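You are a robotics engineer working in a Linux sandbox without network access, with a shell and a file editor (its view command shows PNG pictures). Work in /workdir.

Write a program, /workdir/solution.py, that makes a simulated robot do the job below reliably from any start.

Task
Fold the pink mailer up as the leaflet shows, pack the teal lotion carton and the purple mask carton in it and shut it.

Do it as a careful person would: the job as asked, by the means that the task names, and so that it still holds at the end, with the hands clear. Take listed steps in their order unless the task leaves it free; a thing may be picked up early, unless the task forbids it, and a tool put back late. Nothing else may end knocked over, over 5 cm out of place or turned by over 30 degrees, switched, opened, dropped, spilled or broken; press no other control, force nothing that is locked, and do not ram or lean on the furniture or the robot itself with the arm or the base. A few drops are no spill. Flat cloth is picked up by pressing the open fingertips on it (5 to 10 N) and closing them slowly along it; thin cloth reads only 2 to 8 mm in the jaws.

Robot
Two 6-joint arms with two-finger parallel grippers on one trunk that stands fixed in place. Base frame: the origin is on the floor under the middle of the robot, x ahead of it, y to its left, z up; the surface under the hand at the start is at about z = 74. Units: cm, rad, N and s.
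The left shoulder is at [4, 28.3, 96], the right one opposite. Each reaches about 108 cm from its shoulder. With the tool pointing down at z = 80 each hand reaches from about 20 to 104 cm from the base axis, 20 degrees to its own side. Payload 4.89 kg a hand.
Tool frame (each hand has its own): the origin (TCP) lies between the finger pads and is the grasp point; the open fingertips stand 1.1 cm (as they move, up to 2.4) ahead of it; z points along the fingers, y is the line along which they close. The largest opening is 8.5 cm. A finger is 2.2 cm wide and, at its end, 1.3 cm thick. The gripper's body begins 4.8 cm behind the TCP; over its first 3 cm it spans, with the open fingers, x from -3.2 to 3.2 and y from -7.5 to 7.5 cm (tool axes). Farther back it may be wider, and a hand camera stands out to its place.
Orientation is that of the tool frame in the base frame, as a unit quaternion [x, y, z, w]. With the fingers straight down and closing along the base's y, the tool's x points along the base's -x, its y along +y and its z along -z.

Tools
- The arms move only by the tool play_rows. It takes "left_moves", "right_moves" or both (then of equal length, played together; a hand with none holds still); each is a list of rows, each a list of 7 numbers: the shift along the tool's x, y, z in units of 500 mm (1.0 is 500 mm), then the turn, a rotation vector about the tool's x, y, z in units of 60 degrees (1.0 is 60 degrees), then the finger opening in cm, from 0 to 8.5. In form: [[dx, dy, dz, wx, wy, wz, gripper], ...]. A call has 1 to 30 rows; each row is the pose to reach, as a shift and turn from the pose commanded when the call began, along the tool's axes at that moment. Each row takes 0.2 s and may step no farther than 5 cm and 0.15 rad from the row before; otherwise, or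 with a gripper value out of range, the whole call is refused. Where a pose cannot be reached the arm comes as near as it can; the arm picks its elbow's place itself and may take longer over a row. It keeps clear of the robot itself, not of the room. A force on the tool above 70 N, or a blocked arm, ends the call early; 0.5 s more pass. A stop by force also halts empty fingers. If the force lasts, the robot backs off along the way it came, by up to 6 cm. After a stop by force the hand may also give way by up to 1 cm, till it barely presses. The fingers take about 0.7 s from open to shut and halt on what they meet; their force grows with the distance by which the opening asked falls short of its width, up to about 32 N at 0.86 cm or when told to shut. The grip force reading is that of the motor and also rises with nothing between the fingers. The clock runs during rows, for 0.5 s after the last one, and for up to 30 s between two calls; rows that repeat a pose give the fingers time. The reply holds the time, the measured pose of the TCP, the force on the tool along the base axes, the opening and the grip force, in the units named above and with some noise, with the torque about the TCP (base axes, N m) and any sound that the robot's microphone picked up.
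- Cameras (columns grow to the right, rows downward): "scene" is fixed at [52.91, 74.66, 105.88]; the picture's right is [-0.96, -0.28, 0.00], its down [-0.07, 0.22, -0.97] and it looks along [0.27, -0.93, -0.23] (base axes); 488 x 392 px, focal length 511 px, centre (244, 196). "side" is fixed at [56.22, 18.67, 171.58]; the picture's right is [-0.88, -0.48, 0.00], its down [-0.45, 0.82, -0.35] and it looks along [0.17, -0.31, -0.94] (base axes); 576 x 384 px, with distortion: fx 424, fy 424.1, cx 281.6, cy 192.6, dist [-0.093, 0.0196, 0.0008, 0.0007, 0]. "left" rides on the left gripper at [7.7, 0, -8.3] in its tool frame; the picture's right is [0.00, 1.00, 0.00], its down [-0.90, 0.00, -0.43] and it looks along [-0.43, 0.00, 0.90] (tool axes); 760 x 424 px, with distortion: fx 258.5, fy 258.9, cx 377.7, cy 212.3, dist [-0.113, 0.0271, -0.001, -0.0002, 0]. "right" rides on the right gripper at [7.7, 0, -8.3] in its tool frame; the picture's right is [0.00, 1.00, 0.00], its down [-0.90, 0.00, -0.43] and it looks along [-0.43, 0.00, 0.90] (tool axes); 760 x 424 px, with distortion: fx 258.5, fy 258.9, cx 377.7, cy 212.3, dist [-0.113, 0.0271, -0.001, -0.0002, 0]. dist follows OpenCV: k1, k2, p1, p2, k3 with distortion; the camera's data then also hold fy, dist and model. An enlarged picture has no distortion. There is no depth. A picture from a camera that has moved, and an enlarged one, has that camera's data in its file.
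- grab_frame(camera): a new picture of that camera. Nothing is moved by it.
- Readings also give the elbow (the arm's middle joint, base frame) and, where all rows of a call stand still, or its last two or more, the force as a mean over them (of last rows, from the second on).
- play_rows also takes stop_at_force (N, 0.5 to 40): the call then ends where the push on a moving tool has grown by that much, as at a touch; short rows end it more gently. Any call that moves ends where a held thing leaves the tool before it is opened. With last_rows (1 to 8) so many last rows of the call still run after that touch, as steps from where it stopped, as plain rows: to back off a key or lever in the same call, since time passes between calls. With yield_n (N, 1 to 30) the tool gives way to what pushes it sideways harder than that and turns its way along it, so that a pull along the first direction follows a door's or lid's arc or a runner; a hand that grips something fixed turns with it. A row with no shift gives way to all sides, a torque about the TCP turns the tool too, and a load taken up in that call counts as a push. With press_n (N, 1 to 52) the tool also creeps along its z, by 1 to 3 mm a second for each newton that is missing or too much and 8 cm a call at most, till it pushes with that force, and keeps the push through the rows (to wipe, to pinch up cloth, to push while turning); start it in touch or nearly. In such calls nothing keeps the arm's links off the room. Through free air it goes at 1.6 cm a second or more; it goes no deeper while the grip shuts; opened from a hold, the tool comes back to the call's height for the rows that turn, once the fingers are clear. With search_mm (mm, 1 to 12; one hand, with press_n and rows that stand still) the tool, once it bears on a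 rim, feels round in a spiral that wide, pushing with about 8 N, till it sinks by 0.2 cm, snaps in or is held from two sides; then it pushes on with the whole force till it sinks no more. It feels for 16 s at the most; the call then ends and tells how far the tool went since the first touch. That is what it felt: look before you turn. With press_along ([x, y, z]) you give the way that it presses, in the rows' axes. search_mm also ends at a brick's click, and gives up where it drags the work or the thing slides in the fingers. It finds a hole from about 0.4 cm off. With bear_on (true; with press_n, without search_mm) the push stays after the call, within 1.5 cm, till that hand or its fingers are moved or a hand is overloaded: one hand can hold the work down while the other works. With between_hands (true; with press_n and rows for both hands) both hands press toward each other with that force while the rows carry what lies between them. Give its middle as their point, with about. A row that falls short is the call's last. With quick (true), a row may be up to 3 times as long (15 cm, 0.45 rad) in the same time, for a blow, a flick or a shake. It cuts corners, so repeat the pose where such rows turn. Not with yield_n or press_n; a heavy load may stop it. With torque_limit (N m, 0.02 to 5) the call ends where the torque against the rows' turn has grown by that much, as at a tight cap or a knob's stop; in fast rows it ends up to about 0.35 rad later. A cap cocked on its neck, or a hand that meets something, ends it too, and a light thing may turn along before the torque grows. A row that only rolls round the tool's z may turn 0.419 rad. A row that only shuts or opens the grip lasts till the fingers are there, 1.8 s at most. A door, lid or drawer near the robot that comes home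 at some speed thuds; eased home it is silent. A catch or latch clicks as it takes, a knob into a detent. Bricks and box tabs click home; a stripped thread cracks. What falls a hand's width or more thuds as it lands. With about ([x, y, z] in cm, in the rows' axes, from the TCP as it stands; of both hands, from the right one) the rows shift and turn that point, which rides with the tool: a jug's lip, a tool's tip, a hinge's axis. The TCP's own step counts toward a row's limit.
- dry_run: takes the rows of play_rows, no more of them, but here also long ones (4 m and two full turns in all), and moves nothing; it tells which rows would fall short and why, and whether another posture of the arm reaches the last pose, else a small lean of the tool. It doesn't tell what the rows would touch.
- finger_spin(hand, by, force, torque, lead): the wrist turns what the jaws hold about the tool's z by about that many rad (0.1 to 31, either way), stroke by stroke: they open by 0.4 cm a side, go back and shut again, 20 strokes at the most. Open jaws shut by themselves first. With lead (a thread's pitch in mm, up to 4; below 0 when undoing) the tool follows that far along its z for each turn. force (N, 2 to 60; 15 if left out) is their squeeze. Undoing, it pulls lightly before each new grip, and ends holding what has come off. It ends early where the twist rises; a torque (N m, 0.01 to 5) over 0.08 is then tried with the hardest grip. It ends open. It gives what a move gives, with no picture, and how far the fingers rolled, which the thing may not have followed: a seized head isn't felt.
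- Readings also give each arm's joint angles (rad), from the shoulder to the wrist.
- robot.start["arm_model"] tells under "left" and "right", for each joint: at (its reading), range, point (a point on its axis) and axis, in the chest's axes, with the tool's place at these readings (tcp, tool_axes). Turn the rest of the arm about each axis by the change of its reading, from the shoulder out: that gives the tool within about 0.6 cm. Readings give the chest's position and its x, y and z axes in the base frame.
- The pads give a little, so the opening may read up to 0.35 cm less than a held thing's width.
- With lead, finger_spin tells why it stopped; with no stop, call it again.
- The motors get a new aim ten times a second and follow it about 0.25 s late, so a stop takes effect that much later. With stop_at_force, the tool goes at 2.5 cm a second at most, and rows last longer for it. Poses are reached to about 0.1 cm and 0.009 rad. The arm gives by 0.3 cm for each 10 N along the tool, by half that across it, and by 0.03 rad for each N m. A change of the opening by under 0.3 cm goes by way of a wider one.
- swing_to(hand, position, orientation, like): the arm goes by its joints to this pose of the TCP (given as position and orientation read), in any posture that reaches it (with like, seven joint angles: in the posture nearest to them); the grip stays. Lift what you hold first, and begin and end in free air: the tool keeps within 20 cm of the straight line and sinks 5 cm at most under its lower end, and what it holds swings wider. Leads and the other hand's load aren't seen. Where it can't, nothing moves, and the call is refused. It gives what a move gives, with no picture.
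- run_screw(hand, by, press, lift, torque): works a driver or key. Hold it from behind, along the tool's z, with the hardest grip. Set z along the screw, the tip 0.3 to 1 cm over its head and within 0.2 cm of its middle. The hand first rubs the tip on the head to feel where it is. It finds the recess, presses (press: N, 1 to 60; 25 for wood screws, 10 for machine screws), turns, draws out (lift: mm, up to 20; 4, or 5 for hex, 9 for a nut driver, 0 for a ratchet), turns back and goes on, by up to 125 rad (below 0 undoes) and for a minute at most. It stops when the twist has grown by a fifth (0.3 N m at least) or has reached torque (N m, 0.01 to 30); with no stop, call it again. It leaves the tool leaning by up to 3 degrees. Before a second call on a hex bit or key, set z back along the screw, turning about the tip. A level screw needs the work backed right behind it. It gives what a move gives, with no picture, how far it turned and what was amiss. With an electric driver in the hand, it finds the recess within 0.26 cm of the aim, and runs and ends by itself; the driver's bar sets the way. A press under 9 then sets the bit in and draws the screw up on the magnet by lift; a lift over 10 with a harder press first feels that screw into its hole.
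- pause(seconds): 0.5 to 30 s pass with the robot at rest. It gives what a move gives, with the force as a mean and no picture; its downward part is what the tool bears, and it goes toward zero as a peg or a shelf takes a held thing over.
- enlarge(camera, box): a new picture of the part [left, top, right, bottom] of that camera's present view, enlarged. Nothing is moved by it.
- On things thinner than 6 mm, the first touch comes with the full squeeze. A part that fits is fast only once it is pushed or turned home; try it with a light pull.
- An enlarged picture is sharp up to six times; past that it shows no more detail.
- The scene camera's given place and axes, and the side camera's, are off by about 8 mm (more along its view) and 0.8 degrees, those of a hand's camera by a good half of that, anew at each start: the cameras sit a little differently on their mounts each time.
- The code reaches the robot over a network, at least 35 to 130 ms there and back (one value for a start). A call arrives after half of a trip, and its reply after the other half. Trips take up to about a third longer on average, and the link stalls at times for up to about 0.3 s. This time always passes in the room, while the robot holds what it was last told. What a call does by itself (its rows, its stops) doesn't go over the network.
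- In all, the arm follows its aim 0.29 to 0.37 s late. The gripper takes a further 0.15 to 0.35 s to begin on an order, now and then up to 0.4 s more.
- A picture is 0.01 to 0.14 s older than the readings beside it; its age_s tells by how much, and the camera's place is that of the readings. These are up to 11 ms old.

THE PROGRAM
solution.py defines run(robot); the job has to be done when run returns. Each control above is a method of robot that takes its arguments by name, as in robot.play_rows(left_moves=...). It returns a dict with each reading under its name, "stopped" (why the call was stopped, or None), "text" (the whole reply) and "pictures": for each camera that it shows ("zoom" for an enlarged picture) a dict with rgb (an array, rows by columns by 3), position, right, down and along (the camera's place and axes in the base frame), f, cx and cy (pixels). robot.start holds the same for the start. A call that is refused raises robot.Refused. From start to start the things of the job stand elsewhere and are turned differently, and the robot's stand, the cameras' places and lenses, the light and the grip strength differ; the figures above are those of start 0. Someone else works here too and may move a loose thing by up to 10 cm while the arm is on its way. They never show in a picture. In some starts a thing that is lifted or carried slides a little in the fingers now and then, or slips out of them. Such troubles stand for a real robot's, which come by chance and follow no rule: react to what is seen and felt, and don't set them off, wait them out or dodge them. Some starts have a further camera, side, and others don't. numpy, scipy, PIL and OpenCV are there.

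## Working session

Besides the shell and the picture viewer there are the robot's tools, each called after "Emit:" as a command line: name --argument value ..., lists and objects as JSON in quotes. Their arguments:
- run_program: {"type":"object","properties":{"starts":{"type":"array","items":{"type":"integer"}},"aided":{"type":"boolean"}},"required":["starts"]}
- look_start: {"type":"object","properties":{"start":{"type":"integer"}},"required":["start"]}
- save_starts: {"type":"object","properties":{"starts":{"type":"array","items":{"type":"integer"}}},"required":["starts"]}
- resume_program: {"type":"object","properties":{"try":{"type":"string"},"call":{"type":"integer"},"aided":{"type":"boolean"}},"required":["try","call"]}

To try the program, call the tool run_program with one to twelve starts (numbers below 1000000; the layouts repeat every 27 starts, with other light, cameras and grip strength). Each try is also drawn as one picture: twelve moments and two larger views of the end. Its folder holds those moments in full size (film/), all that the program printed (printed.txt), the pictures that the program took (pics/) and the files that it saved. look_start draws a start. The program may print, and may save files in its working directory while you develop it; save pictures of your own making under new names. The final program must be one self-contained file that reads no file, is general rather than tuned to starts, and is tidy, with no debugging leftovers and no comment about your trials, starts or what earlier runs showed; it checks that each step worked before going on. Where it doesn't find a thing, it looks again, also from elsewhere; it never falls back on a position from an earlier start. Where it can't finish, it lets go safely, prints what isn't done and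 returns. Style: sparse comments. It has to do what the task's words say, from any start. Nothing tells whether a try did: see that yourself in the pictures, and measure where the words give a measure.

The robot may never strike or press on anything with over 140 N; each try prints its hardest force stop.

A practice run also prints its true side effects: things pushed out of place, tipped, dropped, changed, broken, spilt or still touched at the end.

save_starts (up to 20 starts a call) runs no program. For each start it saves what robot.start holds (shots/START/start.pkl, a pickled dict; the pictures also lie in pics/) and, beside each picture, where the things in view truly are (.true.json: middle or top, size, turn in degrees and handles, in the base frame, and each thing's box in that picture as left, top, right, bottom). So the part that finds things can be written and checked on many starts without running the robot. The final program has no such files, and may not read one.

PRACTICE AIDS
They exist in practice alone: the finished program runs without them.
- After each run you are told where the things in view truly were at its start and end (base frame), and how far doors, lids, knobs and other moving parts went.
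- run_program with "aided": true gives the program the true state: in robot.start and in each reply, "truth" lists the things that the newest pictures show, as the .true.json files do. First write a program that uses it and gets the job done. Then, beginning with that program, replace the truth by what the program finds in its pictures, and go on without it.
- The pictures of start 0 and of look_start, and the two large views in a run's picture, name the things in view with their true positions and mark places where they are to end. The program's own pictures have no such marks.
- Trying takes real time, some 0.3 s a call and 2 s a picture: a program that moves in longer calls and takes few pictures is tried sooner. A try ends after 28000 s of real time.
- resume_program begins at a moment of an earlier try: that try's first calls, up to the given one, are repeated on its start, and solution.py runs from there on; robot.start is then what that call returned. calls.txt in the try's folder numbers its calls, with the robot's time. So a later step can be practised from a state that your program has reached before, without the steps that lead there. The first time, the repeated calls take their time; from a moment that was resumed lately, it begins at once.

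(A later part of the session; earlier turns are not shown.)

```bash
cd /workdir && sed -n 330,700p dev/job.py
```

```text
        view, = self.look(hand)
        self.stand_by(frame.side)
        x, y = np.meshgrid(np.arange(-7.75, 8, .5), np.arange(-4.75, 5, .5))
        opening = box.origin + np.dstack([x, y, 0 * x + 6.2]) @ box.axes.T
        return sample(view.colours[carton.colour][0], view.project(opening)).sum() / 4 > 6

    def pack(self, carton):
        def packed():
            if self.is_inside(carton, self.locate()):
                return True
            self.find_carton(carton, self.views)

        self.see_carton(carton, self.views, 14)
        self.persist(f'pack the {carton.name}', lambda: self.put_in(carton), packed, 4)
        del self.cartons[carton]

    # Freeing the blank from the leaflet's stand

    def catch(self, beyond=-.5):
        """Where along the stand the blank reaches under it, and how deep."""
        if self.leaflet:
            x, y, _ = place_of(self.leaflet).local(MAILER.rim(self.mailer)).T
            under = (np.abs(x) < LEAFLET.width / 2) & (y > beyond)
            if under.any():
                depth = y[under].max()
                ends = x[under & (y > min(.2, depth - .1)) & ((y < 1.2) | (np.abs(x) > LEAFLET.width / 2 - .7))]
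                middle = (ends.min() + ends.max()) / 2 if len(ends) else x[under].mean()
                return np.clip(x[under][y[under].argmax()], middle - 2, middle + 2), depth

    def catch_point(self):
        return place_of(self.leaflet).at(self.catch()[0], 0, 0)

    def crease(self, wall):
        """Frame on the middle of a wall's crease, its y pointing into the blank."""
        blank, (_, point, (x, y), _) = place_of(self.mailer), PANELS[wall]
        return Place(blank.at(*point, CARD / 2), blank.yaw + np.degrees(np.arctan2(x, -y)))

    def far_wall(self):
        def merit(crease):
            return crease.dir(0, 1, 0) @ (unit(self.catch_point() - crease.origin) + vec(.5, 0, 0))

        return max(HANDLES, key=lambda wall: merit(self.crease(wall)))

    def handle(self, wall):
        """Point of the crease from which the pull is nearly square to the wall."""
        crease, half = self.crease(wall), HANDLES[wall]
        x, y, _ = crease.local(self.catch_point())
        slant = np.tan(np.radians(.3 * wrap(self.leaflet['yaw'] - crease.yaw)))
        low, high = (-half, half - 3.5) if slant > 0 else (3.5 - half, half)
        return Place(crease.at(np.clip(x + y * slant, low, high), 0, 0), crease.yaw)

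    def see_both(self):
        bent = [{wall: angle} for wall in HANDLES if self.mailer.get(wall) for angle in (55, 18)]
        self.locate(*bent)
        if not (self.see_leaflet(self.views) or self.see_leaflet(self.tour(SURVEY[:1]))):
            raise Trouble('the leaflet is not seen')

    def shortfall(self, wall):
        handle = self.handle(wall)
        return handle.at(0, -2.4, 0)[0] + abs(handle.dir(1.1, 0, 0)[0]) + .5 - self.edge

    def draw_out(self, wall):
        """Slide the blank, and the stand with it, until the wall overhangs the table."""
        x, y = Plan.local(place_of(self.leaflet))
        both = Plan.cover(MAILER, self.mailer) | (np.abs(x) < LEAFLET.width / 2) & (y > 0) & (y < LEAFLET.depth)
        swept = np.any([np.roll(both, -cells, 1) for cells in range(0, 2 * int(max(self.shortfall(wall), 0)) + 8, 2)], axis=0)
        for carton, state in list(self.cartons.items()):
            if swept[Plan.cover(carton, state)].any():
                self.set_aside(carton, Plan.distance(swept) < 3)
        for extra in range(3, 9):
            _log('  NOTE draw', wall, self.catch() and round(self.shortfall(wall), 1))
            if not self.catch() or self.shortfall(wall) < 0:
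                return
            blank = place_of(self.mailer)
            self.slide(Place(blank.origin - vec(1.1 * self.shortfall(wall) + extra, 0, 0), blank.yaw), caught=True)
            self.leaflet['x'] += (self.mailer['x'] - blank.origin[0]) / 2
            self.see_both()
        raise Trouble('the blank does not slide')

    def take_wall(self, wall, side):
        """Bend the overhanging wall upright and seat the fingertips in its crease, where it cannot pull out."""
        arms, hand = self.arms, HAND[side]
        frame, then, origin = self.handle(wall).on(side), arms.last['time'], self.crease(wall).origin
        arms.go(hand, shifted(on_wall(frame, 3, .2, 50, OPEN), 9 * UP), settle=1)
        self.see_mailer(self.look())
        moved = self.crease(wall).origin - origin
        if np.linalg.norm(moved) > 5:
            raise Trouble('the mailer has moved')
        moved *= 1 + 4.5 / (arms.last['time'] - then + 1)
        frame = Place(frame.origin + moved, self.crease(wall).yaw, side)
        out = max(.4, (frame.origin[0] + abs(frame.dir(1.1, 0, 0)[0]) + .4 - self.edge) / frame.dir(0, 1, 0)[0] - 3)
        self.mailer[wall] = 100
        arms.go(hand, on_wall(frame, 3, .2, 50, OPEN))
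        arms.go(hand, on_wall(frame, out, .2, 50, OPEN), on_wall(frame, .6, 1.5, 50, 7.5), on_wall(frame, 1.4, 2, 50), step=.7, settle=2)
        arms.grip(hand, SHUT)
        seat = Place(np.maximum(frame.origin, [self.edge + 2.5, -99, 0]), frame.yaw, side)
        arms.go(hand, on_wall(frame, 0, 3.4, 90), on_wall(seat, 0, 3.4, 90), step=1, turn=.1)
        self.pinch(hand)
        arms.go(hand, on_wall(seat, 0, 3.4, 90, .9), on_wall(seat, 0, 3.4, 90, .9), on_wall(seat, 0, -.15, 90, .9), step=.5, settle=2)
        self.seat(seat)
        self.move_both(seat.origin - self.handle(wall).origin)

    def retake_wall(self, frame):
        """Take the raised wall anew, from above or from elsewhere along its crease."""
        arms, hand, wide = self.arms, HAND[frame.side], on_wall(frame, .7, .6, 85, 8)
        across, _, height = frame.local(arms.fingertips(hand))
        arms.go(hand, shifted(wide, frame.dir(across, 0, 0) if height < 3 else 8 * UP), settle=3)
        arms.go(hand, wide, on_wall(frame, 0, .2, 90), step=1.5, settle=1)
        self.seat(frame)

    def seat(self, frame):
        self.pinch(HAND[frame.side])
        self.arms.go(HAND[frame.side], on_wall(frame, 0, -.1 if frame.origin[0] > self.edge + 1 else .3, 100), turn=.1)
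        self.grasp = frame

    def move_both(self, by):
        for state in (self.mailer, self.leaflet):
            state.update(x=state['x'] + by[0], y=state['y'] + by[1])

    def draw_by(self, distance):
        """Move the held blank, and the stand with it, toward the robot."""
        frame = Place(self.grasp.origin - vec(distance, 0, 0), self.grasp.yaw, self.grasp.side)
        self.arms.go(HAND[frame.side], on_wall(self.grasp, 0, .4, 100), on_wall(frame, 0, .4, 100), step=1.2)
        self.seat(frame)

    def watch(self, along):
        """Look at blank and stand while one hand holds the wall."""
        arms, side = self.arms, -self.grasp.side
        board = place_of(self.leaflet).on(side)
        beside = 13 + max(board.local(self.grasp.origin)[0], side * along)
        for back in (13, 22):
            pose = tip(board.at(beside + back - 13, -back, 5 + back), board.tool(-35, 28), OPEN)
            if arms.move({HAND[side]: [pose]}, settle=2):
                arms.wait(.5)
            arms.aim[HAND[side]] = (*arms.pose(HAND[side]), OPEN)
            views = self.look(HAND[side])
            if self.see_mailer(views, good=.4) and self.see_leaflet(views):
                return
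        raise Trouble('the blank and the stand are not both seen')

    def reach_board(self, turns):
        """Pose of the free hand on the board, astride the catch; first moves the work to where that is in reach."""
        side, along = -self.grasp.side, np.clip(self.catch()[0], -15.5, 15.5)
        for nearer in np.arange(min(self.grasp.origin[0] - self.edge - 2.5, 0), 15, 2):
            for lean, twist, height in BOARD_POSES[1::-1] if self.mailer.get('front') else BOARD_POSES:
                pose, by = on_board(self.leaflet, along, height, lean, twist * side, OPEN), vec(-nearer, 0, 0)
                if self.arms.reaches(HAND[side], *[shifted(swung(pose, self.catch_point(), UP, t), by + vec(1, 0, 0)) for t in turns]):
                    if abs(nearer) > .5:
                        self.draw_by(nearer)
                        self.move_both(by)
                    return shifted(pose, by)
        raise Trouble('the leaflet is out of reach')

    def strain(self, patience=0, twists=(14, -14, 14, -14, 0), rams=()):
        """Draw the held wall back while the free hand stops the board and twists it to and fro; tells if the blank came away."""
        arms, holder, hand = self.arms, HAND[self.grasp.side], HAND[-self.grasp.side]
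        ahead, way = place_of(self.leaflet).dir(0, 1, 0), unit((self.catch_point() - self.grasp.origin) * [1, 1, 0])
        square = np.degrees(np.arcsin(np.cross(ahead, way)[2]))
        goals = [square - np.clip(square, -11, 11)] + [square + k * np.sign(square) for k in twists]
        if rams: goals[0] = 0
        pose = self.reach_board((0, *goals[1:3]))
        catch, held, limit = self.catch_point(), shifted(arms.aim[holder], .3 * UP), min(self.catch()[1] + 5, 9) + 3 * bool(rams)
        arms.go(hand, shifted(pose, 6 * UP - ahead), shifted(pose, -1.2 * ahead))
        arms.touch(hand, shifted(pose, 1.5 * ahead), step=.5)
        stop, turn, drawn, step, phase, pulls, free = arms.aim[hand], 0, 0, 1.6, 0, [], False
        while phase < len(goals) and len(pulls) < 26:
            turn, drawn = turn + np.clip(goals[phase] - turn, -9.5, 9.5), drawn + step
            there = abs(goals[phase] - turn) < .1
            if there and phase in rams:
                stopped = arms.move({holder: [shifted(held, -(drawn + rams[phase]) * way), shifted(held, -drawn * way)], hand: [swung(stop, catch, UP, turn)] * 2}, step=5, turn=.149, settle=2)
            else:
                stopped = arms.move({holder: [shifted(held, -drawn * way)], hand: [swung(stop, catch, UP, turn)]}, step=.7, turn=.1, settle=2)
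            pulls.append(arms.force(holder) @ way)
            _log(f"  PULL {turn:.0f} {turn:.0f}:{drawn - pulls[-1] / 16:.1f} P{pulls[-1]:.0f},{arms.force(hand) @ way:.0f},{arms.force(hand) @ np.cross(UP, way):.0f},{arms.force(hand)[2]:.0f} g{arms.opening(holder):.2f} M{arms.last[hand + '_moment'][2]:.1f} A{arms.force(holder)[2]:.0f}", stopped or '')
            if (stopped or arms.opening(holder) > .7) and not (rams and phase in rams):
                self.strength = np.clip(pulls[-1], self.strength - 8, self.strength - 2).clip(32)
            if stopped or not .1 < arms.opening(holder) < 1.3:
                break
            free = len(pulls) > 2 and max(pulls[-2:]) < 5
            if free or drawn > limit:
                break
            wanted = min(self.strength, 44 + 5 * phase + 12 * bool(rams))
            if phase and not rams and abs(arms.last[hand + '_moment'][2]) > .036 * pulls[-1] > .9:
                goals[phase], there = turn, True
            if there and (phase or pulls[-1] > wanted - 6 or len(pulls) > 6):
                phase += 1
                if patience and pulls[-1] > 20:
                    arms.wait(patience)
            step = np.clip((wanted - arms.force(holder) @ way) / 16, -.6, 1.1)
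        _log(_snap(self, holder))
        by, ahead = (max(arms.force(holder) @ way, 0) / 16 * way + arms.aim[holder][0] - held[0]) * [1, 1, 0], rz(turn) @ ahead
        arms.go(holder, shifted(held, by), step=1)
        arms.go(hand, shifted(arms.aim[hand], -1.2 * ahead), shifted(arms.aim[hand], 7 * UP - ahead), step=2)
        self.grasp = Place(self.grasp.origin + by, self.grasp.yaw, self.grasp.side)
        self.mailer.update(state_of(Place(place_of(self.mailer).origin + by, self.mailer['yaw'])))
        self.leaflet.update(state_of(Place(catch + rz(turn * .6) @ (place_of(self.leaflet).origin - catch), self.leaflet['yaw'] + turn * .6)))
        return free

    def pull_free(self):
        """One hand holds the blank by the wall opposite the catch while the other works the stand off it."""
        arms, wall = self.arms, next((wall for wall in HANDLES if self.mailer.get(wall)), self.far_wall())
        raised = self.mailer.get(wall, 0) > 35
        if not raised:
            self.draw_out(wall)
        if not self.catch():
            return
        along, depths = self.catch()[0], []
        side = 1 if .8 * place_of(self.leaflet).at(along, -14, 0)[1] > self.handle(wall).origin[1] else -1
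        if raised:
            self.retake_wall(self.handle(wall).on(side))
            self.mailer[wall] = 100
        else:
            self.take_wall(wall, side)
        while True:
            self.watch(along)
            _log('  NOTE held', HAND[side], 't', round(arms.last['time']), self.grasp.origin[:2].round(), self.crease(wall).local(self.grasp.origin)[:2].round(1), 'skew', round(wrap(self.leaflet['yaw'] - self.crease(wall).yaw)), self.catch() and self.crease(wall).local(self.catch_point())[:2].round(1), 'str', round(self.strength))
            if not self.catch() or len(depths) > 5 and self.catch()[1] > depths[-5] - .4:
                break
            along, depth = self.catch()
            depths.append(depth)
            if not near(self.handle(wall), self.grasp, 2, 7) or not .15 < arms.opening(HAND[side]) < .6:
                self.retake_wall(self.handle(wall).on(side))
                _log('  NOTE regrip')
            if wall == 'front':
                self.strain(20 if len(depths) > 1 and depth > depths[-2] - 2 else 0)
            elif len(depths) == 2:
                self.strain(0, (-12, -29, -14, -30, -14, -30, -14, -30), {4: 1.5, 6: 2.5, 8: 3.2})
            elif len(depths) > 3 or len(depths) > 2 and depth < .3:
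                break
            else:
                self.strain(0, (0, 5, -5, 0) if len(depths) > 2 else (14, -14, 14, -14, 0))
        if self.catch() and wall != 'front':
            self.draw_by(self.catch_point()[0] - 89)
            self.move_both(vec(89 - self.catch_point()[0], 0, 0))
        elif self.grasp.origin[0] < self.edge + 1:
            self.set_down()
        arms.grip(HAND[side], 8)
        arms.shift(HAND[side], 12 * UP)
        if self.catch() and wall != 'front':
            self.see_both()
            self.slip_off()
            raise SystemExit('slipped')

    def set_down(self):
        """Bring the held blank back over the table, as far as the stand leaves room, and always far enough to lie there."""
        x, y, _ = place_of(self.leaflet).local(MAILER.rim(self.mailer)).T
        room = 30 if self.catch() else -y[np.abs(x) < LEAFLET.width / 2 + 3].max(initial=-30) - 3.5
        by = max(min(self.edge + 2.5 - self.grasp.origin[0], room), self.edge + 4 - place_of(self.mailer).at(*MIDDLE)[0], 0)
        self.draw_by(-by)
        self.mailer['x'] += by

    def slip_off(self):
        """A side wall's tab hooks behind the board: a fingertip stops the wall's edge while the stand is pushed along it."""
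        arms, blank = self.arms, place_of(self.mailer)
        wall = blank.on(1 if blank.local(self.catch_point())[0] > 0 else -1)
        side = 1 if place_of(self.leaflet).local(wall.at(21.5, 0, 0))[0] > 0 else -1
        frame, pusher, holder = place_of(self.leaflet).on(side), HAND[side], HAND[-side]
        x, y, _ = frame.local(MAILER.rim(self.mailer)).T
        edge, tab = x[(np.abs(y + 1.8) < 1.3) & (np.abs(x - frame.local(wall.at(21.5, 0, 0))[0]) < 9)].min(), frame.local(wall.at(21.5, 0, 0))[0]
        stops = [against(frame.at(edge - 2, -1.6, 0), UP, frame.tool(-90, lean, -90)) for lean in (12, 25, 40)]
        stop = next((pose for pose in stops if arms.reaches(holder, shifted(pose, 9 * UP), pose)), stops[-1])
        ends = [against(frame.at(21, .7, 1.6), frame.dir(1, 0, 0), frame.tool(toward, 45)) for toward in (-15, -45)]
        end = next((pose for pose in ends if arms.reaches(pusher, shifted(pose, frame.dir(3, 0, 9)), pose, shifted(pose, frame.dir(tab - 24, 0, 0)))), ends[-1])
        arms.go(pusher, shifted(end, frame.dir(4, -6, 9)), shifted(end, frame.dir(3, 0, 0)))
        arms.go(holder, shifted(stop, frame.dir(0, -3, 9)), shifted(stop, 1 * UP), settle=1)
        arms.bear(holder, 22)
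        way, gone, step, push = frame.dir(-1, 0, 0), 0, 1.5, 0
        _log('  NOTE slip side', side, 'tab', round(tab, 1), 'edge', round(edge, 1), 'skew', round(wrap(frame.yaw - blank.yaw)) % 180, self.catch())
        for _ in range(45):
            gone += step
            stopped = arms.move({pusher: [shifted(end, gone * way)]}, step=.5, settle=2)
            push = -arms.force(pusher) @ way
            _log(f"  PULL 0 0:{gone - push / 22:.1f} P{push:.0f},{arms.force(holder) @ way:.0f},{arms.force(pusher) @ frame.dir(0, 1, 0):.0f},{arms.force(pusher)[2]:.0f} z{arms.pose(holder)[0][2] - stop[0][2]:.2f} A{arms.force(holder)[2]:.0f} {arms.force(holder) @ frame.dir(0, 1, 0):.0f}", stopped or '')
            if stopped or gone - push / 22 > 24.5 - tab:
                break
            step = np.clip((54 - push) / 22, -.5, 1.2)
            if step < .15:
                arms.wait(4)
        _log(_snap(self, holder))
        arms.go(pusher, shifted(arms.aim[pusher], -3 * way), shifted(arms.aim[pusher], frame.dir(8, -4, 10)), step=2)
        self.lift_off(holder)
        self.leaflet.update(state_of(Place(frame.origin + (gone - push / 22) * way, frame.yaw)))
        self.see_both()
        _log('  NOTE slipped', self.catch())

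    def push_leaflet(self):
        ahead = place_of(self.leaflet).dir(0, 1, 0)
        now, goal = ([on_board(state, 13 * side, 4.5, 45) for side in HAND] for state in (self.leaflet, self.home))
        self.arms.both(*([shifted(pose, 8 * UP - 5 * ahead), shifted(pose, -2 * ahead)] for pose in now))
        self.arms.move({h: [a, shifted(b, -.5 * ahead)] for h, a, b in zip(HANDS, now, goal)}, step=1, stop_at_force=20)
        self.leaflet = {**self.home, 'x': (self.home['x'] + self.leaflet['x']) / 2}
        self.arms.both(*([shifted(self.arms.aim[h], by) for by in (-3 * ahead, 8 * UP - 8 * ahead)] for h in HANDS))

    def flatten(self, wall):
        """One fingertip pins the blank while the other rocks down on the wall that served as a handle."""
        blank, overhang = place_of(self.mailer), self.edge - self.crease(wall).origin[0]
        if overhang > 1:
            return self.slide(Place(blank.origin + vec(overhang + 3, 0, 0), blank.yaw))
        frame = self.crease(wall).on(-1 if self.crease(wall).origin[1] > 0 else 1)
        arms, hand, flat = self.arms, HAND[frame.side], tip(frame.at(0, .8, -.35), frame.tool(0, 0, 90), 7.5)
        way = [swung(flat, frame.at(0, 5.2, 0), np.cross(frame.dir(0, -1, 0), UP), a) for a in (36, 24, 12, 0)]
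        arms.go(hand, shifted(way[0], 10 * UP), shifted(way[0], 2 * UP))
        arms.go(hand, *way, step=.6, turn=.08)
        arms.wait(8)
        self.lift_off(hand)

    def free_blank(self):
        def free():
            self.see_both()
            return not self.catch(.3 if self.mailer.get('front') else -.5)

        def back():
            self.see_both()
            return near(place_of(self.leaflet), place_of(self.home), 3.2, 12) or self.leaflet['x'] > self.home['x'] - 1

        if not self.catch():
            return
        try:
            self.persist('free the blank from the leaflet', self.pull_free, free)
        finally:
            if not back():
                self.persist('put the leaflet back', self.push_leaflet, back)
        for wall in HANDLES:
            if self.mailer.get(wall, 0) > 30:
                self.persist('flatten the blank', lambda: self.flatten(wall), lambda: free() and self.mailer[wall] < 30, 4)

    # Moving the mailer

    def plan_stroke(self, blank, goal, haste=1):
        """Largest part of the way to the goal that two fingertips pressed on the blank can slide it."""
        start, end, turn = blank.at(*MIDDLE), goal.at(*MIDDLE), wrap(goal.yaw - blank.yaw)
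        if np.linalg.norm(end - start) > 5 and abs(turn) > 15:
            turn = 0.
        best = None
        for part in np.linspace(1, .1, 10):
            if abs(turn * part) > 62:
                continue
            way = []
            for t in np.linspace(0, part, 9):
                yaw = blank.yaw + turn * t
                way.append(Place(start + (end - start) * t - rz(yaw) @ MIDDLE, yaw))
            tracks = [np.array([w.at(x, y, CARD) for w in way]) for x, y in PRESS_POINTS]
            tracks = [t for t in tracks if t[:, 0].min() > self.edge + 2.5 and t[:, 0].max() < max(self.edge + 30, 86)]
            for a in [t for t in tracks if all(within_reach(-1, p) for p in t)]:
                for b in [t for t in tracks if all(within_reach(1, p) for p in t)]:
                    span = np.linalg.norm(a[0] - b[0])
                    score = part ** haste * min(span, 34) ** 1.5 + .01 * span
                    if (a - b)[:, 1].min() > 15 and (best is None or score > best[0]):
                        best = score, way, (a, b), turn * part
        if best is None:
            raise Trouble('the blank is out of reach')
        return best[1:]

    def slide(self, goal, caught=False):
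        arms, blank = self.arms, place_of(self.mailer)
        way, tracks, turn = self.plan_stroke(blank, goal, 3 if caught else 1)
        ways = []
        for side, track in zip(HAND, tracks):
            rolls = np.linspace(-turn / 2, turn / 2, len(track)) * side
            ways.append([against(p, UP, self.spot.on(side).tool(-45, 24, r)) for p, r in zip(track, rolls)])
        arms.both(*([shifted(w[0], 11 * UP)] for w in ways), settle=2)
        if not caught:
            self.confirm()
        arms.both(*([shifted(w[0], 2.5 * UP)] for w in ways), step=2.5)
        if arms.move({h: [shifted(w[0], .6 * UP)] for h, w in zip(HANDS, ways)}, step=1, stop_at_force=5):
            raise Trouble('something lies on the blank')
        if not (arms.move({h: [shifted(w[0], -.75 * UP)] for h, w in zip(HANDS, ways)}, step=.4, settle=1)
                or arms.move({h: [shifted(p, -.75 * UP) for p in w[1:]] for h, w in zip(HANDS, ways)}, step=.8, settle=1)):
            self.mailer.update(state_of(way[-1]))
        arms.run({h: [shifted(arms.aim[h], rise * UP) for rise in (.75, 1.5, 2.8, 11)] for h in HANDS})
```

```bash
cd /workdir && ls runs | tail -62 | tr '\n' ' '; echo; cat rl.sh; for r in 060 061 062 063 064 065; do for s in 4 14 18 31 41 45; do f=runs/${r}_start$s/log.txt; [ -f $f ] && { echo "== $r $s"; grep -E "NOTE (held|slip)" $f | cut -c1-130; }; done; done
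```

```text
057_start22 057_start4 058_start0 058_start13 058_start14 058_start17 058_start18 058_start23 058_start4 059_start0 059_start13 059_start14 059_start17 059_start18 059_start23 059_start4 060_start0 060_start13 060_start14 060_start17 060_start18 060_start22 060_start23 060_start4 060_start6 061_start0 061_start13 061_start14 061_start17 061_start18 061_start21 061_start22 061_start23 061_start4 061_start6 062_start0 062_start13 062_start14 062_start17 062_start18 062_start23 062_start4 062_start6 063_start0 063_start13 063_start14 063_start17 063_start18 063_start23 063_start4 063_start6 064_start4 065_start0 065_start13 065_start14 065_start17 065_start18 065_start23 065_start31 065_start4 065_start41 065_start45 
#!/bin/bash
# rl.sh RUN starts... -> one line per strain round: slip/force per stroke
r=$1; shift; for s in "$@"; do echo == $s; python3 - runs/${r}_start$s/log.txt <<'E'
import sys,re,os
p=[]; leaf=''
for l in open(sys.argv[1]):
    l=' '.join(l.split())
    if l.startswith('PULL'): p.append(l.split()); continue
    if p and not l.startswith('#'):
        k=p if len(p)<=12 else p[:8]+p[8:-2:3]+p[-2:]
        print('    ',len(p),' '.join(f"{q[2]}/{q[3][1:].split(',')[0]}" for q in k),'|',*p[-1][3:7]); p=[]
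    if l.startswith('LEAF'): leaf=re.sub(r'^LEAF (True)? ?\[.*?\] ','',l)
    elif l.startswith('NOTE held'): print(l[10:],'L',leaf)
    elif l.startswith('NOTE'): print(l[5:],leaf if 'draw' in l else '')
    elif l.startswith('PRINT'): print(l[:110])
    elif 'STOP' in l and 'as much as was asked' not in l and 'left the tool' not in l: print('  ',' '.join(l.split()[:3]),l[l.index('STOP'):][:80])
E
done
== 060 4
  NOTE held left t 73 [-0.6 -0.1  0.3] skew 20 [ 0.1 33.1 -0.1]
  NOTE held left t 172 [-0.3 -0.3  0.3] skew 27 [ 0.2 33.8 -0.1]
  NOTE held left t 218 [1.8 0.3 0.3] skew 36 [-1.9 31.6 -0.1]
== 060 14
  NOTE held left t 74 [-0.9 -0.3  0.3] skew 16 [ 0.1 32.7 -0.1]
  NOTE held left t 122 [-0.8  0.9  0.3] skew 25 [ 0.1 34.4 -0.1]
== 060 18
  NOTE held left t 75 [-1.6 -0.1  0.3] skew 18 [-0.8 35.1 -0.1]
  NOTE held left t 214 [-1.7  0.   0.3] skew 13 [-0.8 35.5 -0.1]
  NOTE held left t 354 [-1.9  1.1  0.3] skew 12 [-1.5 36.2 -0.1]
  NOTE held left t 492 [-1.6 -0.   0.3] skew 11 [-0.9 36.1 -0.1]
  NOTE held left t 632 [-1.9  1.3  0.3] skew 9 [-0.8 36.2 -0.1]
  NOTE held left t 776 [-1.1  1.2  0.3] skew 10 [-2.  36.4 -0.1]
  NOTE held right t 853 [-0.6  0.2  0.3] skew 4 [-0.4 35.5 -0.1]
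  NOTE held right t 994 [-0.4  1.4  0.3] skew 0 [-0.5 36.  -0.1]
  NOTE held right t 1084 [-1.   1.4  0.3] skew -3 [-0.5 35.6 -0.1]
  NOTE held right t 1135 [-0.9  0.5  0.3] skew -4 [-0.6 34.9 -0.1]
== 061 4
  NOTE held left t 80 [56. -5.] [ 1.6 -0.1] skew 21 [ 0.1 33.1] rise 0 str 46
  NOTE held left t 121 [56. -5.] [ 3.  -0.6] skew 27 [-1.5 35.1] rise 0 str 46
  NOTE held left t 161 [56. -5.] [ 6.4 -2.6] skew 33 [-1.3 34.5] rise 0 str 42
  NOTE held left t 202 [59. -2.] [ 3.5 -2.8] skew 32 [-1.3 34.7] rise 0 str 34
  NOTE held left t 248 [62. -2.] [ 2.7 -3.7] skew 26 [-0.  34.6] rise 0 str 26
  NOTE held left t 283 [66. -2.] [-0.  -8.4] skew 9 [ 0. 32.] rise 0 str 26
  NOTE held right t 311 [75. -8.] [ 0.5 -0. ] skew 1 [ 0.  31.6] rise 0 str 26
  NOTE held right t 338 [75. -8.] [ 0.5 -0.1] skew 1 [ 0.  31.6] rise 0 str 26
== 061 14
  NOTE held left t 76 [66. 20.] [ 2.2 -0.2] skew 14 [ 0.1 32.6] rise 0 str 46
  NOTE held left t 127 [58. 20.] [ 3.1 -0. ] skew 21 [ 0.1 35. ] rise 0 str 46
  NOTE held left t 171 [58. 20.] [ 5.7 -0.1] skew 32 [-1.9 35.2] rise 0 str 46
  NOTE held left t 218 [59. 23.] [ 7. -6.] skew 28 [ 0.1 34.1] rise 0 str 46
  NOTE held left t 266 [61. 24.] [ 3.3 -0.6] skew 37 [-1.9 34.7] rise 0 str 46
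  NOTE held left t 318 [59. 24.] [ 9.5 -5.5] skew 36 [-1.9 34.7] rise 0 str 46
  NOTE held left t 369 [59. 27.] [ 4.  -1.4] skew 35 [-1.8 34.8] rise 0 str 46
  NOTE held left t 417 [59. 27.] [ 3.2 -1.6] skew 35 [-1.6 34.6] rise 0 str 46
  NOTE held left t 445 [67. 25.] [ 2.9 -0.2] skew 35 [-3.6 32.7] rise 0 str 46
  NOTE held left t 487 [59. 25.] [ 4.4 -0.9] skew 32 [-1.5 34.7] rise 0 str 46
  NOTE held left t 539 [58. 26.] [ 7.3 -0.7] skew 38 [-2.1 34.9] rise 0 str 46
  NOTE held left t 588 [58. 30.] [ 3.  -1.4] skew 38 [-4.1 32.6] rise 0 str 46
  NOTE held left t 634 [57. 30.] [ 3.2 -2.3] skew 30 [-1.1 34.7] rise 0 str 42
  NOTE held left t 677 [58. 29.] [ 3.6 -2.7] skew 31 [-1.7 35.1] rise 0 str 42
== 061 18
  NOTE held left t 62 [ 56. -14.] [ 2.1 -0.3] skew 18 [-0.7 34.9] rise 0 str 46
  NOTE held left t 116 [ 56. -14.] [ 2.1 -0.3] skew 17 [-0.8 35. ] rise 0 str 46
  NOTE held left t 198 [ 56. -14.] [ 2.1 -0.3] skew 17 [-0.8 35.2] rise 0 str 46
  NOTE held left t 308 [ 56. -14.] [ 2.1 -0.4] skew 16 [-0.8 35.2] rise 0 str 46
  NOTE held left t 439 [ 56. -14.] [ 2.1 -0.4] skew 16 [-0.8 35.3] rise 0 str 46
  NOTE held left t 572 [ 56. -14.] [ 2.1 -0.5] skew 15 [-0.8 35.4] rise 0 str 46
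== 062 4
  NOTE held left t 79 [56. -1.] [-2.   0.1] skew 21 [-1.8 32.4] rise 12 grip 16.1
  NOTE held left t 133 [54. -4.] [-1.6  0.2] skew 27 [-1.7 33.2] rise 12 grip 28.2
  NOTE held left t 163 [53. -8.] [-1.5  0.4] skew 26 [-1.7 33.3] rise 12 grip 27.8
  NOTE held left t 192 [ 54. -10.] [-2.2 -0.1] skew 28 [-1.7 33.1] rise 12 grip 28.1
  NOTE held right t 231 [ 58. -17.] [-3.9 -0. ] skew 13 [-1.9 32.2] rise 12 grip 28.1
  NOTE held right t 289 [ 52. -20.] [-2.1  0.3] skew 9 [-1.9 33.4] rise 12 grip 28.1
  NOTE held right t 338 [ 51. -21.] [-3.5 -0.1] skew 8 [-1.9 32.1] rise 12 grip 28.0
  NOTE held right t 402 [ 51. -24.] [ 0.3 -0.1] skew 1 [-2.  31.5] rise 22 grip 27.1
== 062 14
  NOTE held left t 75 [66. 23.] [-1.9 -0.4] skew 16 [-1.8 32.4] rise 12 grip 35.7
  NOTE held left t 130 [53. 23.] [-1.1  0.4] skew 29 [-1.7 33.1] rise 12 grip 36.0
  NOTE held left t 185 [40. 22.] [-1.1  1.2] skew 36 [-2.2 33.7] rise 22 grip 36.2
  NOTE held left t 236 [35. 20.] [-2.1  1.9] skew 39 [-2.4 34.3] rise 22 grip 36.0
== 062 18
  NOTE held left t 60 [ 56. -10.] [-1.9 -0.2] skew 18 [-2.6 34.2] rise 12 grip 18.5
  NOTE held left t 114 [ 55. -13.] [-2.  -0.1] skew 11 [-2.7 34.1] rise 12 grip 18.7
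  NOTE held left t 168 [ 55. -13.] [-2.  -0.1] skew 8 [-2.6 34.2] rise 22 grip 18.7
  NOTE held left t 188 [ 55. -13.] [-1.9  0.2] skew 6 [-2.6 34. ] rise 32 grip 18.8
  NOTE held left t 245 [ 55. -13.] [-1.6  0.2] skew 2 [-2.7 34.1] rise 12 grip 18.3
  NOTE held left t 300 [ 55. -13.] [-1.8  0.4] skew -4 [ 1.4 33.8] rise 22 grip 18.9
  NOTE held right t 339 [ 54. -15.] [1. 0.] skew -4 [ 1.3 33.5] rise 12 grip 29.1
  NOTE held right t 400 [ 40. -15.] [ 1.1 -0.1] skew -10 [ 1.1 33.5] rise 12 grip 28.6
== 063 4
  NOTE held left t 72 [56. -1.] [-1.6  0.1] skew 20 [-1.8 32.5] str 56
  NOTE held left t 103 [50.  0.] [-2.2 -0. ] skew -22 [ 3.5 35. ] str 56
  NOTE held left t 139 [52. -1.] [ 0.2 -0.2] skew 0 [-2.  37.4] str 54
  NOTE held left t 182 [55.  1.] [-1.9 -0.1] skew 1 [-2.7 37.4] str 54
  NOTE held left t 214 [55.  1.] [-2.   0.3] skew 0 [-2.  37.3] str 50
  NOTE held left t 248 [55.  1.] [-2.   0.4] skew 1 [-2.7 37.4] str 50
  NOTE held left t 285 [55.  1.] [-2.1  0.3] skew 1 [-2.4 37.4] str 50
== 063 14
  NOTE held left t 73 [66. 23.] [-1.9 -0.3] skew 16 [-1.8 32.4] str 56
  NOTE held left t 110 [54. 26.] [-3.9 -0.2] skew -17 [ 3.6 35.4] str 54
  NOTE held left t 147 [56. 23.] [ 1.1 -0.1] skew 23 [-3.7 35. ] str 54
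  NOTE held left t 190 [47. 26.] [ 0.9 -0.2] skew 1 [-4.4 37.3] str 54
  NOTE held left t 231 [50. 30.] [-2.6 -0.2] skew 1 [-4.6 37.5] str 54
  NOTE held left t 264 [50. 31.] [-2.8 -0.1] skew 1 [-4.6 37.6] str 54
== 063 18
  NOTE held left t 79 [56. -9.] [-1.9 -0.1] skew 17 [-2.6 34. ] str 56
  NOTE held left t 115 [55. -9.] [-2.  -0.1] skew 5 [-2.6 34.5] str 40
  NOTE held left t 151 [55. -9.] [-2.  -0.1] skew 0 [ 1.3 34.7] str 40
  NOTE held left t 193 [ 55. -12.] [ 1. -0.] skew -3 [ 1.2 34.4] str 40
  NOTE held left t 229 [ 55. -12.] [1.1 0. ] skew -4 [ 1.2 34.4] str 38
  NOTE held left t 265 [ 55. -11.] [ 1.2 -0.1] skew -5 [ 1.1 34.4] str 38
  NOTE held left t 286 [ 55. -12.] [ 0.7 -0.4] skew -6 [ 1.1 34.1] str 38
== 064 4
== 065 4
  NOTE held left t 72 [56. -1.] [-1.3 -0. ] skew 20 [-1.8 32.4] str 56
  NOTE held left t 100 [50. -0.] [-2.3 -0.1] skew -22 [ 3.5 35. ] str 54
  NOTE held left t 132 [52. -2.] [-0.  -0.4] skew -20 [ 2.3 34.7] str 38
  NOTE held left t 159 [53. -2.] [-1.4 -0.6] skew -2 [ 2.  34.8] str 38
  NOTE slip side -1 tab 2.8 edge -3.3 skew 83 (np.float64(-0.39989687515394534), np.float64(3.9714284989619273))
== 065 14
  NOTE held left t 73 [66. 23.] [-1.9 -0.3] skew 16 [-1.8 32.3] str 56
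  NOTE held left t 112 [52. 26.] [-3.3 -0.1] skew -16 [ 3.9 35.4] str 56
  NOTE held left t 174 [55. 25.] [-0.5  0.4] skew -20 [ 4.  35.5] str 52
  NOTE held left t 206 [56. 27.] [-1.3  0.1] skew -5 [ 2. 36.] str 52
  NOTE slip side 1 tab 6.3 edge 2.0 skew 82 (np.float64(8.635888484261397), np.float64(3.2364722070070617))
  NOTE held left t 294 [65. 33.] [-2.  -0.1] skew 1 [-2.  31.6] str 52
  NOTE held left t 326 [65. 33.] [-2.  -0.2] skew 1 [-2.  31.5] str 52
== 065 18
  NOTE held left t 61 [ 56. -10.] [-1.8 -0.4] skew 18 [-2.7 34.4] str 56
  NOTE held left t 84 [ 55. -10.] [-1.4 -0. ] skew 11 [-2.7 34.5] str 48
  NOTE held left t 126 [53. -9.] [-1.4  0. ] skew 11 [-2.7 34.6] str 37
  NOTE held left t 156 [ 55. -10.] [-1.2  0. ] skew 6 [-2.6 34.2] str 37
  NOTE slip side 1 tab 17.4 edge 11.7 skew 97 (np.float64(14.442359327755455), np.float64(3.1119913950367057))
  NOTE slipped (np.float64(19.751937674664195), np.float64(5.890953175710045))
== 065 31
  NOTE held left t 77 [56. -2.] [-1.4 -0.2] skew 20 [-1.7 32.7] str 56
  NOTE held left t 106 [50. -1.] [-2.3 -0.1] skew -20 [ 3.3 35. ] str 48
  NOTE held left t 161 [49. -2.] [-0.6 -0.5] skew -36 [ 2.6 34.3] str 42
  NOTE held left t 191 [53. -1.] [-1.5 -0.6] skew -6 [ 1.9 35.1] str 42
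  NOTE slip side -1 tab 0.0 edge -6.6 skew 79 (np.float64(2.5233422767154585), np.float64(4.094834492737802))
== 065 41
  NOTE held left t 73 [66. 23.] [-1.8 -0.4] skew 13 [-1.8 32.1] str 56
  NOTE held left t 108 [52. 26.] [-3.6 -0.1] skew -14 [ 3.4 35.5] str 56
  NOTE held left t 165 [56. 24.] [ 2.1 -0.6] skew 0 None str 41
== 065 45
  NOTE held left t 77 [ 56. -10.] [-1.6  0.1] skew 18 [-2.7 34.6] str 56
  NOTE held left t 100 [ 55. -10.] [-1.5 -0. ] skew 12 [-2.8 34.7] str 56
  NOTE held left t 133 [55. -9.] [-1.7  0.1] skew 10 [-2.7 34.8] str 52
  NOTE held left t 155 [54. -9.] [-1.6  0.1] skew 6 [-2.6 34.8] str 52
  NOTE slip side 1 tab 17.4 edge 11.9 skew 96 (np.float64(14.513875817163711), np.float64(2.719761766082467))
  NOTE slipped (np.float64(19.5600401735092), np.float64(5.075316239870589))
```

```bash
cd /workdir && sed -n 1,229p dev/core.py
```

```text
import re

import cv2
import numpy as np
from scipy.spatial.transform import Rotation as Rot

HANDS = ('left', 'right')
HAND = {-1: 'left', 1: 'right'}
UP = np.array([0., 0., 1.])
DOWN = np.diag([-1., 1., -1.])
SHUT, OPEN = 0., 8.5
CARD = .24


class Trouble(Exception):
    """A step went wrong and may be tried again."""


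class Defeat(Exception):
    """A step has run out of tries."""


def vec(*v):
    return np.array(v, float)


def unit(v):
    return np.asarray(v, float) / np.linalg.norm(v)


def sin(deg):
    return np.sin(np.radians(deg))


def cos(deg):
    return np.cos(np.radians(deg))


def wrap(deg):
    return (deg + 180) % 360 - 180


def rotv(v):
    return cv2.Rodrigues(np.asarray(v, float))[0]


def rz(deg):
    return rotv([0, 0, np.radians(deg)])


def turn_between(a, b):
    return Rot.from_matrix(a.T @ b).as_rotvec()


def split(R):
    """Tool orientation as a lean vector and a roll from straight down."""
    axis = np.cross(UP, -R[:, 2])
    size = np.linalg.norm(axis)
    lean = axis / size * np.arctan2(size, -R[2, 2]) if size > 1e-9 else np.zeros(3)
    Z = rotv(-lean) @ R @ DOWN
    return np.r_[lean[:2], np.arctan2(Z[1, 0], Z[0, 0])]


def join(a):
    return rotv([a[0], a[1], 0]) @ rotv([0, 0, a[2]]) @ DOWN


def tip_length(grip):
    return np.sqrt(5.7 ** 2 - max(grip / 2 - .68, 0) ** 2) - 3.31


def tip(point, R, grip=SHUT):
    """Pose that puts the middle of the fingertips at the point."""
    return point - R[:, 2] * tip_length(grip), R, grip


def against(point, normal, R, grip=SHUT):
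    """Pose in which the fingertips just touch the face with this outward normal."""
    x, y, z = np.abs(normal @ R)
    return tip(point + normal * (1.1 * x + grip / 2 * y + max(.75 * y, 1.3 * y - .6 * z)), R, grip)


def shifted(pose, by):
    return pose[0] + by, pose[1], pose[2]


def backed(pose, by):
    return shifted(pose, -by * pose[1][:, 2])


def swung(pose, pivot, axis, deg):
    R = rotv(axis * np.radians(deg))
    return pivot + R @ (pose[0] - pivot), R @ pose[1], pose[2]


def as_row(start, pose):
    shift, turn = (pose[0] - start[0]) @ start[1] / 50, turn_between(start[1], pose[1]) / np.radians(60)
    return [float(v) for v in (*shift, *turn, np.clip(pose[2], SHUT, OPEN))]


class Place:
    """Frame on the table: x to the right (mirrored for side -1), y ahead, z up."""

    def __init__(self, origin, yaw=-90., side=1):
        self.origin, self.yaw, self.side = np.asarray(origin, float), yaw, side
        self.axes = rz(yaw) @ np.diag([side, 1., 1.])

    def on(self, side):
        return Place(self.origin, self.yaw, side)

    def at(self, *p):
        return self.origin + self.axes @ vec(*p)

    def dir(self, *v):
        return self.axes @ vec(*v)

    def local(self, p):
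        return (np.asarray(p) - self.origin) @ self.axes

    def tool(self, toward=0., lean=0., roll=0.):
        """Tool leaning toward an azimuth; at roll 0 its camera is on the near side, at 90 toward +x."""
        axis = np.cross(UP, self.dir(cos(toward), sin(toward), 0))
        return rotv(axis * np.radians(lean)) @ rz(self.yaw + 90 + self.side * roll) @ DOWN


class Arms:
    def __init__(self, robot):
        self.robot, self.last = robot, robot.start
        self.aim = {}
        for h in HANDS:
            grip = self.opening(h)
            self.aim[h] = (*self.pose(h), min(grip, OPEN) if grip > .45 else SHUT)

    def pose(self, h):
        return vec(*self.last[h + '_position']), Rot.from_quat(self.last[h + '_orientation']).as_matrix()

    def opening(self, h):
        return self.last[h + '_opening']

    def fingertips(self, h):
        p, R, grip = self.aim[h]
        return p + R[:, 2] * tip_length(grip)

    def force(self, h):
        return vec(*self.last.get(h + '_mean force', self.last[h + '_ft_force']))

    def rows(self, ways, step, turn):
        now = {h: self.aim[h] for h in ways}
        rows = {h: [] for h in ways}
        for k in range(max(map(len, ways.values()))):
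            goal = {h: w[min(k, len(w) - 1)] for h, w in ways.items()}
            ends = {h: (split(now[h][1]), split(goal[h][1])) for h in ways}
            n = max(max(np.linalg.norm(goal[h][0] - now[h][0]) / step, np.linalg.norm(b - a) * 1.15 / turn)
                    for h, (a, b) in ends.items())
            n = max(1, int(np.ceil(n - 1e-6)))
            for h, (a, b) in ends.items():
                (p, _, g), (q, _, e) = now[h], goal[h]
                rows[h] += [(p + (q - p) * t, join(a + (b - a) * t), g + (e - g) * t) for t in np.arange(1, n + 1) / n]
            now = goal
        return rows

    def move(self, ways, step=3.5, turn=.14, settle=0, carrying=False, **options):
        """Play waypoints (position, orientation, opening) per hand; returns why it stopped, if it did."""
        rows = {h: r + r[-1:] * settle for h, r in self.rows(ways, step, turn).items()}
        while any(rows.values()):
            moves = {h + '_moves': [as_row(self.aim[h], pose) for pose in r[:30]] for h, r in rows.items()}
            self.last = reply = self.robot.play_rows(**moves, **options)
            stopped, played = reply['stopped'], max(map(len, moves.values()))
            if stopped:
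                row = re.search(r'row (\d+)', stopped)
                played = min(played, int(row.group(1))) if row else played
            elif any('out of reach' in key for key in reply):
                stopped = 'out of reach'
            for h, r in rows.items():
                goal = r[played - 1]
                self.aim[h] = (*self.pose(h), goal[2]) if stopped or 'press_n' in options else goal
            if stopped and (carrying or 'left the tool' not in stopped):
                return stopped
            if stopped:
                rows = self.rows({h: r[played - 1:] for h, r in rows.items()}, step * 1.01, turn * 1.01)
            else:
                rows = {h: r[played:] for h, r in rows.items()}

    def rest(self, ways, **options):
        """End in free air, where the measured pose is the commanded one; a press leaves the two apart."""
        self.run(ways, settle=2, **options)
        for h in ways:
            self.aim[h] = (*self.pose(h), self.aim[h][2])

    def run(self, ways, **options):
        stopped = self.move(ways, **options)
        if stopped:
            raise Trouble(f'a move was stopped: {stopped}')

    def go(self, h, *way, **options):
        self.run({h: way}, **options)

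    def both(self, left, right, **options):
        self.run({'left': left, 'right': right}, **options)

    def touch(self, h, *way, newtons=3, step=.35):
        return bool(self.move({h: way}, step=step, stop_at_force=newtons))

    def ease(self, h, *way, short=0.):
        """Move slowly through what should be free air, up to this distance from the end."""
        if self.touch(h, *way, newtons=5, step=1) and np.linalg.norm(self.aim[h][0] - way[-1][0]) > short:
            raise Trouble(f'the {h} hand met something unexpected')

    def reaches(self, h, *way):
        rows = self.rows({h: way}, 60, .8)[h]
        try:
            return 'every row is in reach' in self.robot.dry_run(**{h + '_moves': [as_row(self.aim[h], r) for r in rows]})['text']
        except self.robot.Refused:
            return False

    def grip(self, h, opening):
        self.go(h, (*self.aim[h][:2], opening), settle=1)
        return self.opening(h)

    def shift(self, h, by, **options):
        return self.go(h, shifted(self.aim[h], by), **options)

    def wait(self, seconds):
        self.last = self.robot.pause(seconds=seconds)

    def bear(self, h, newtons):
        """Press straight down and keep pressing."""
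        along = [float(v) for v in -UP @ self.aim[h][1]]
        self.go(h, self.aim[h], settle=6, press_n=newtons, press_along=along, bear_on=True)
```

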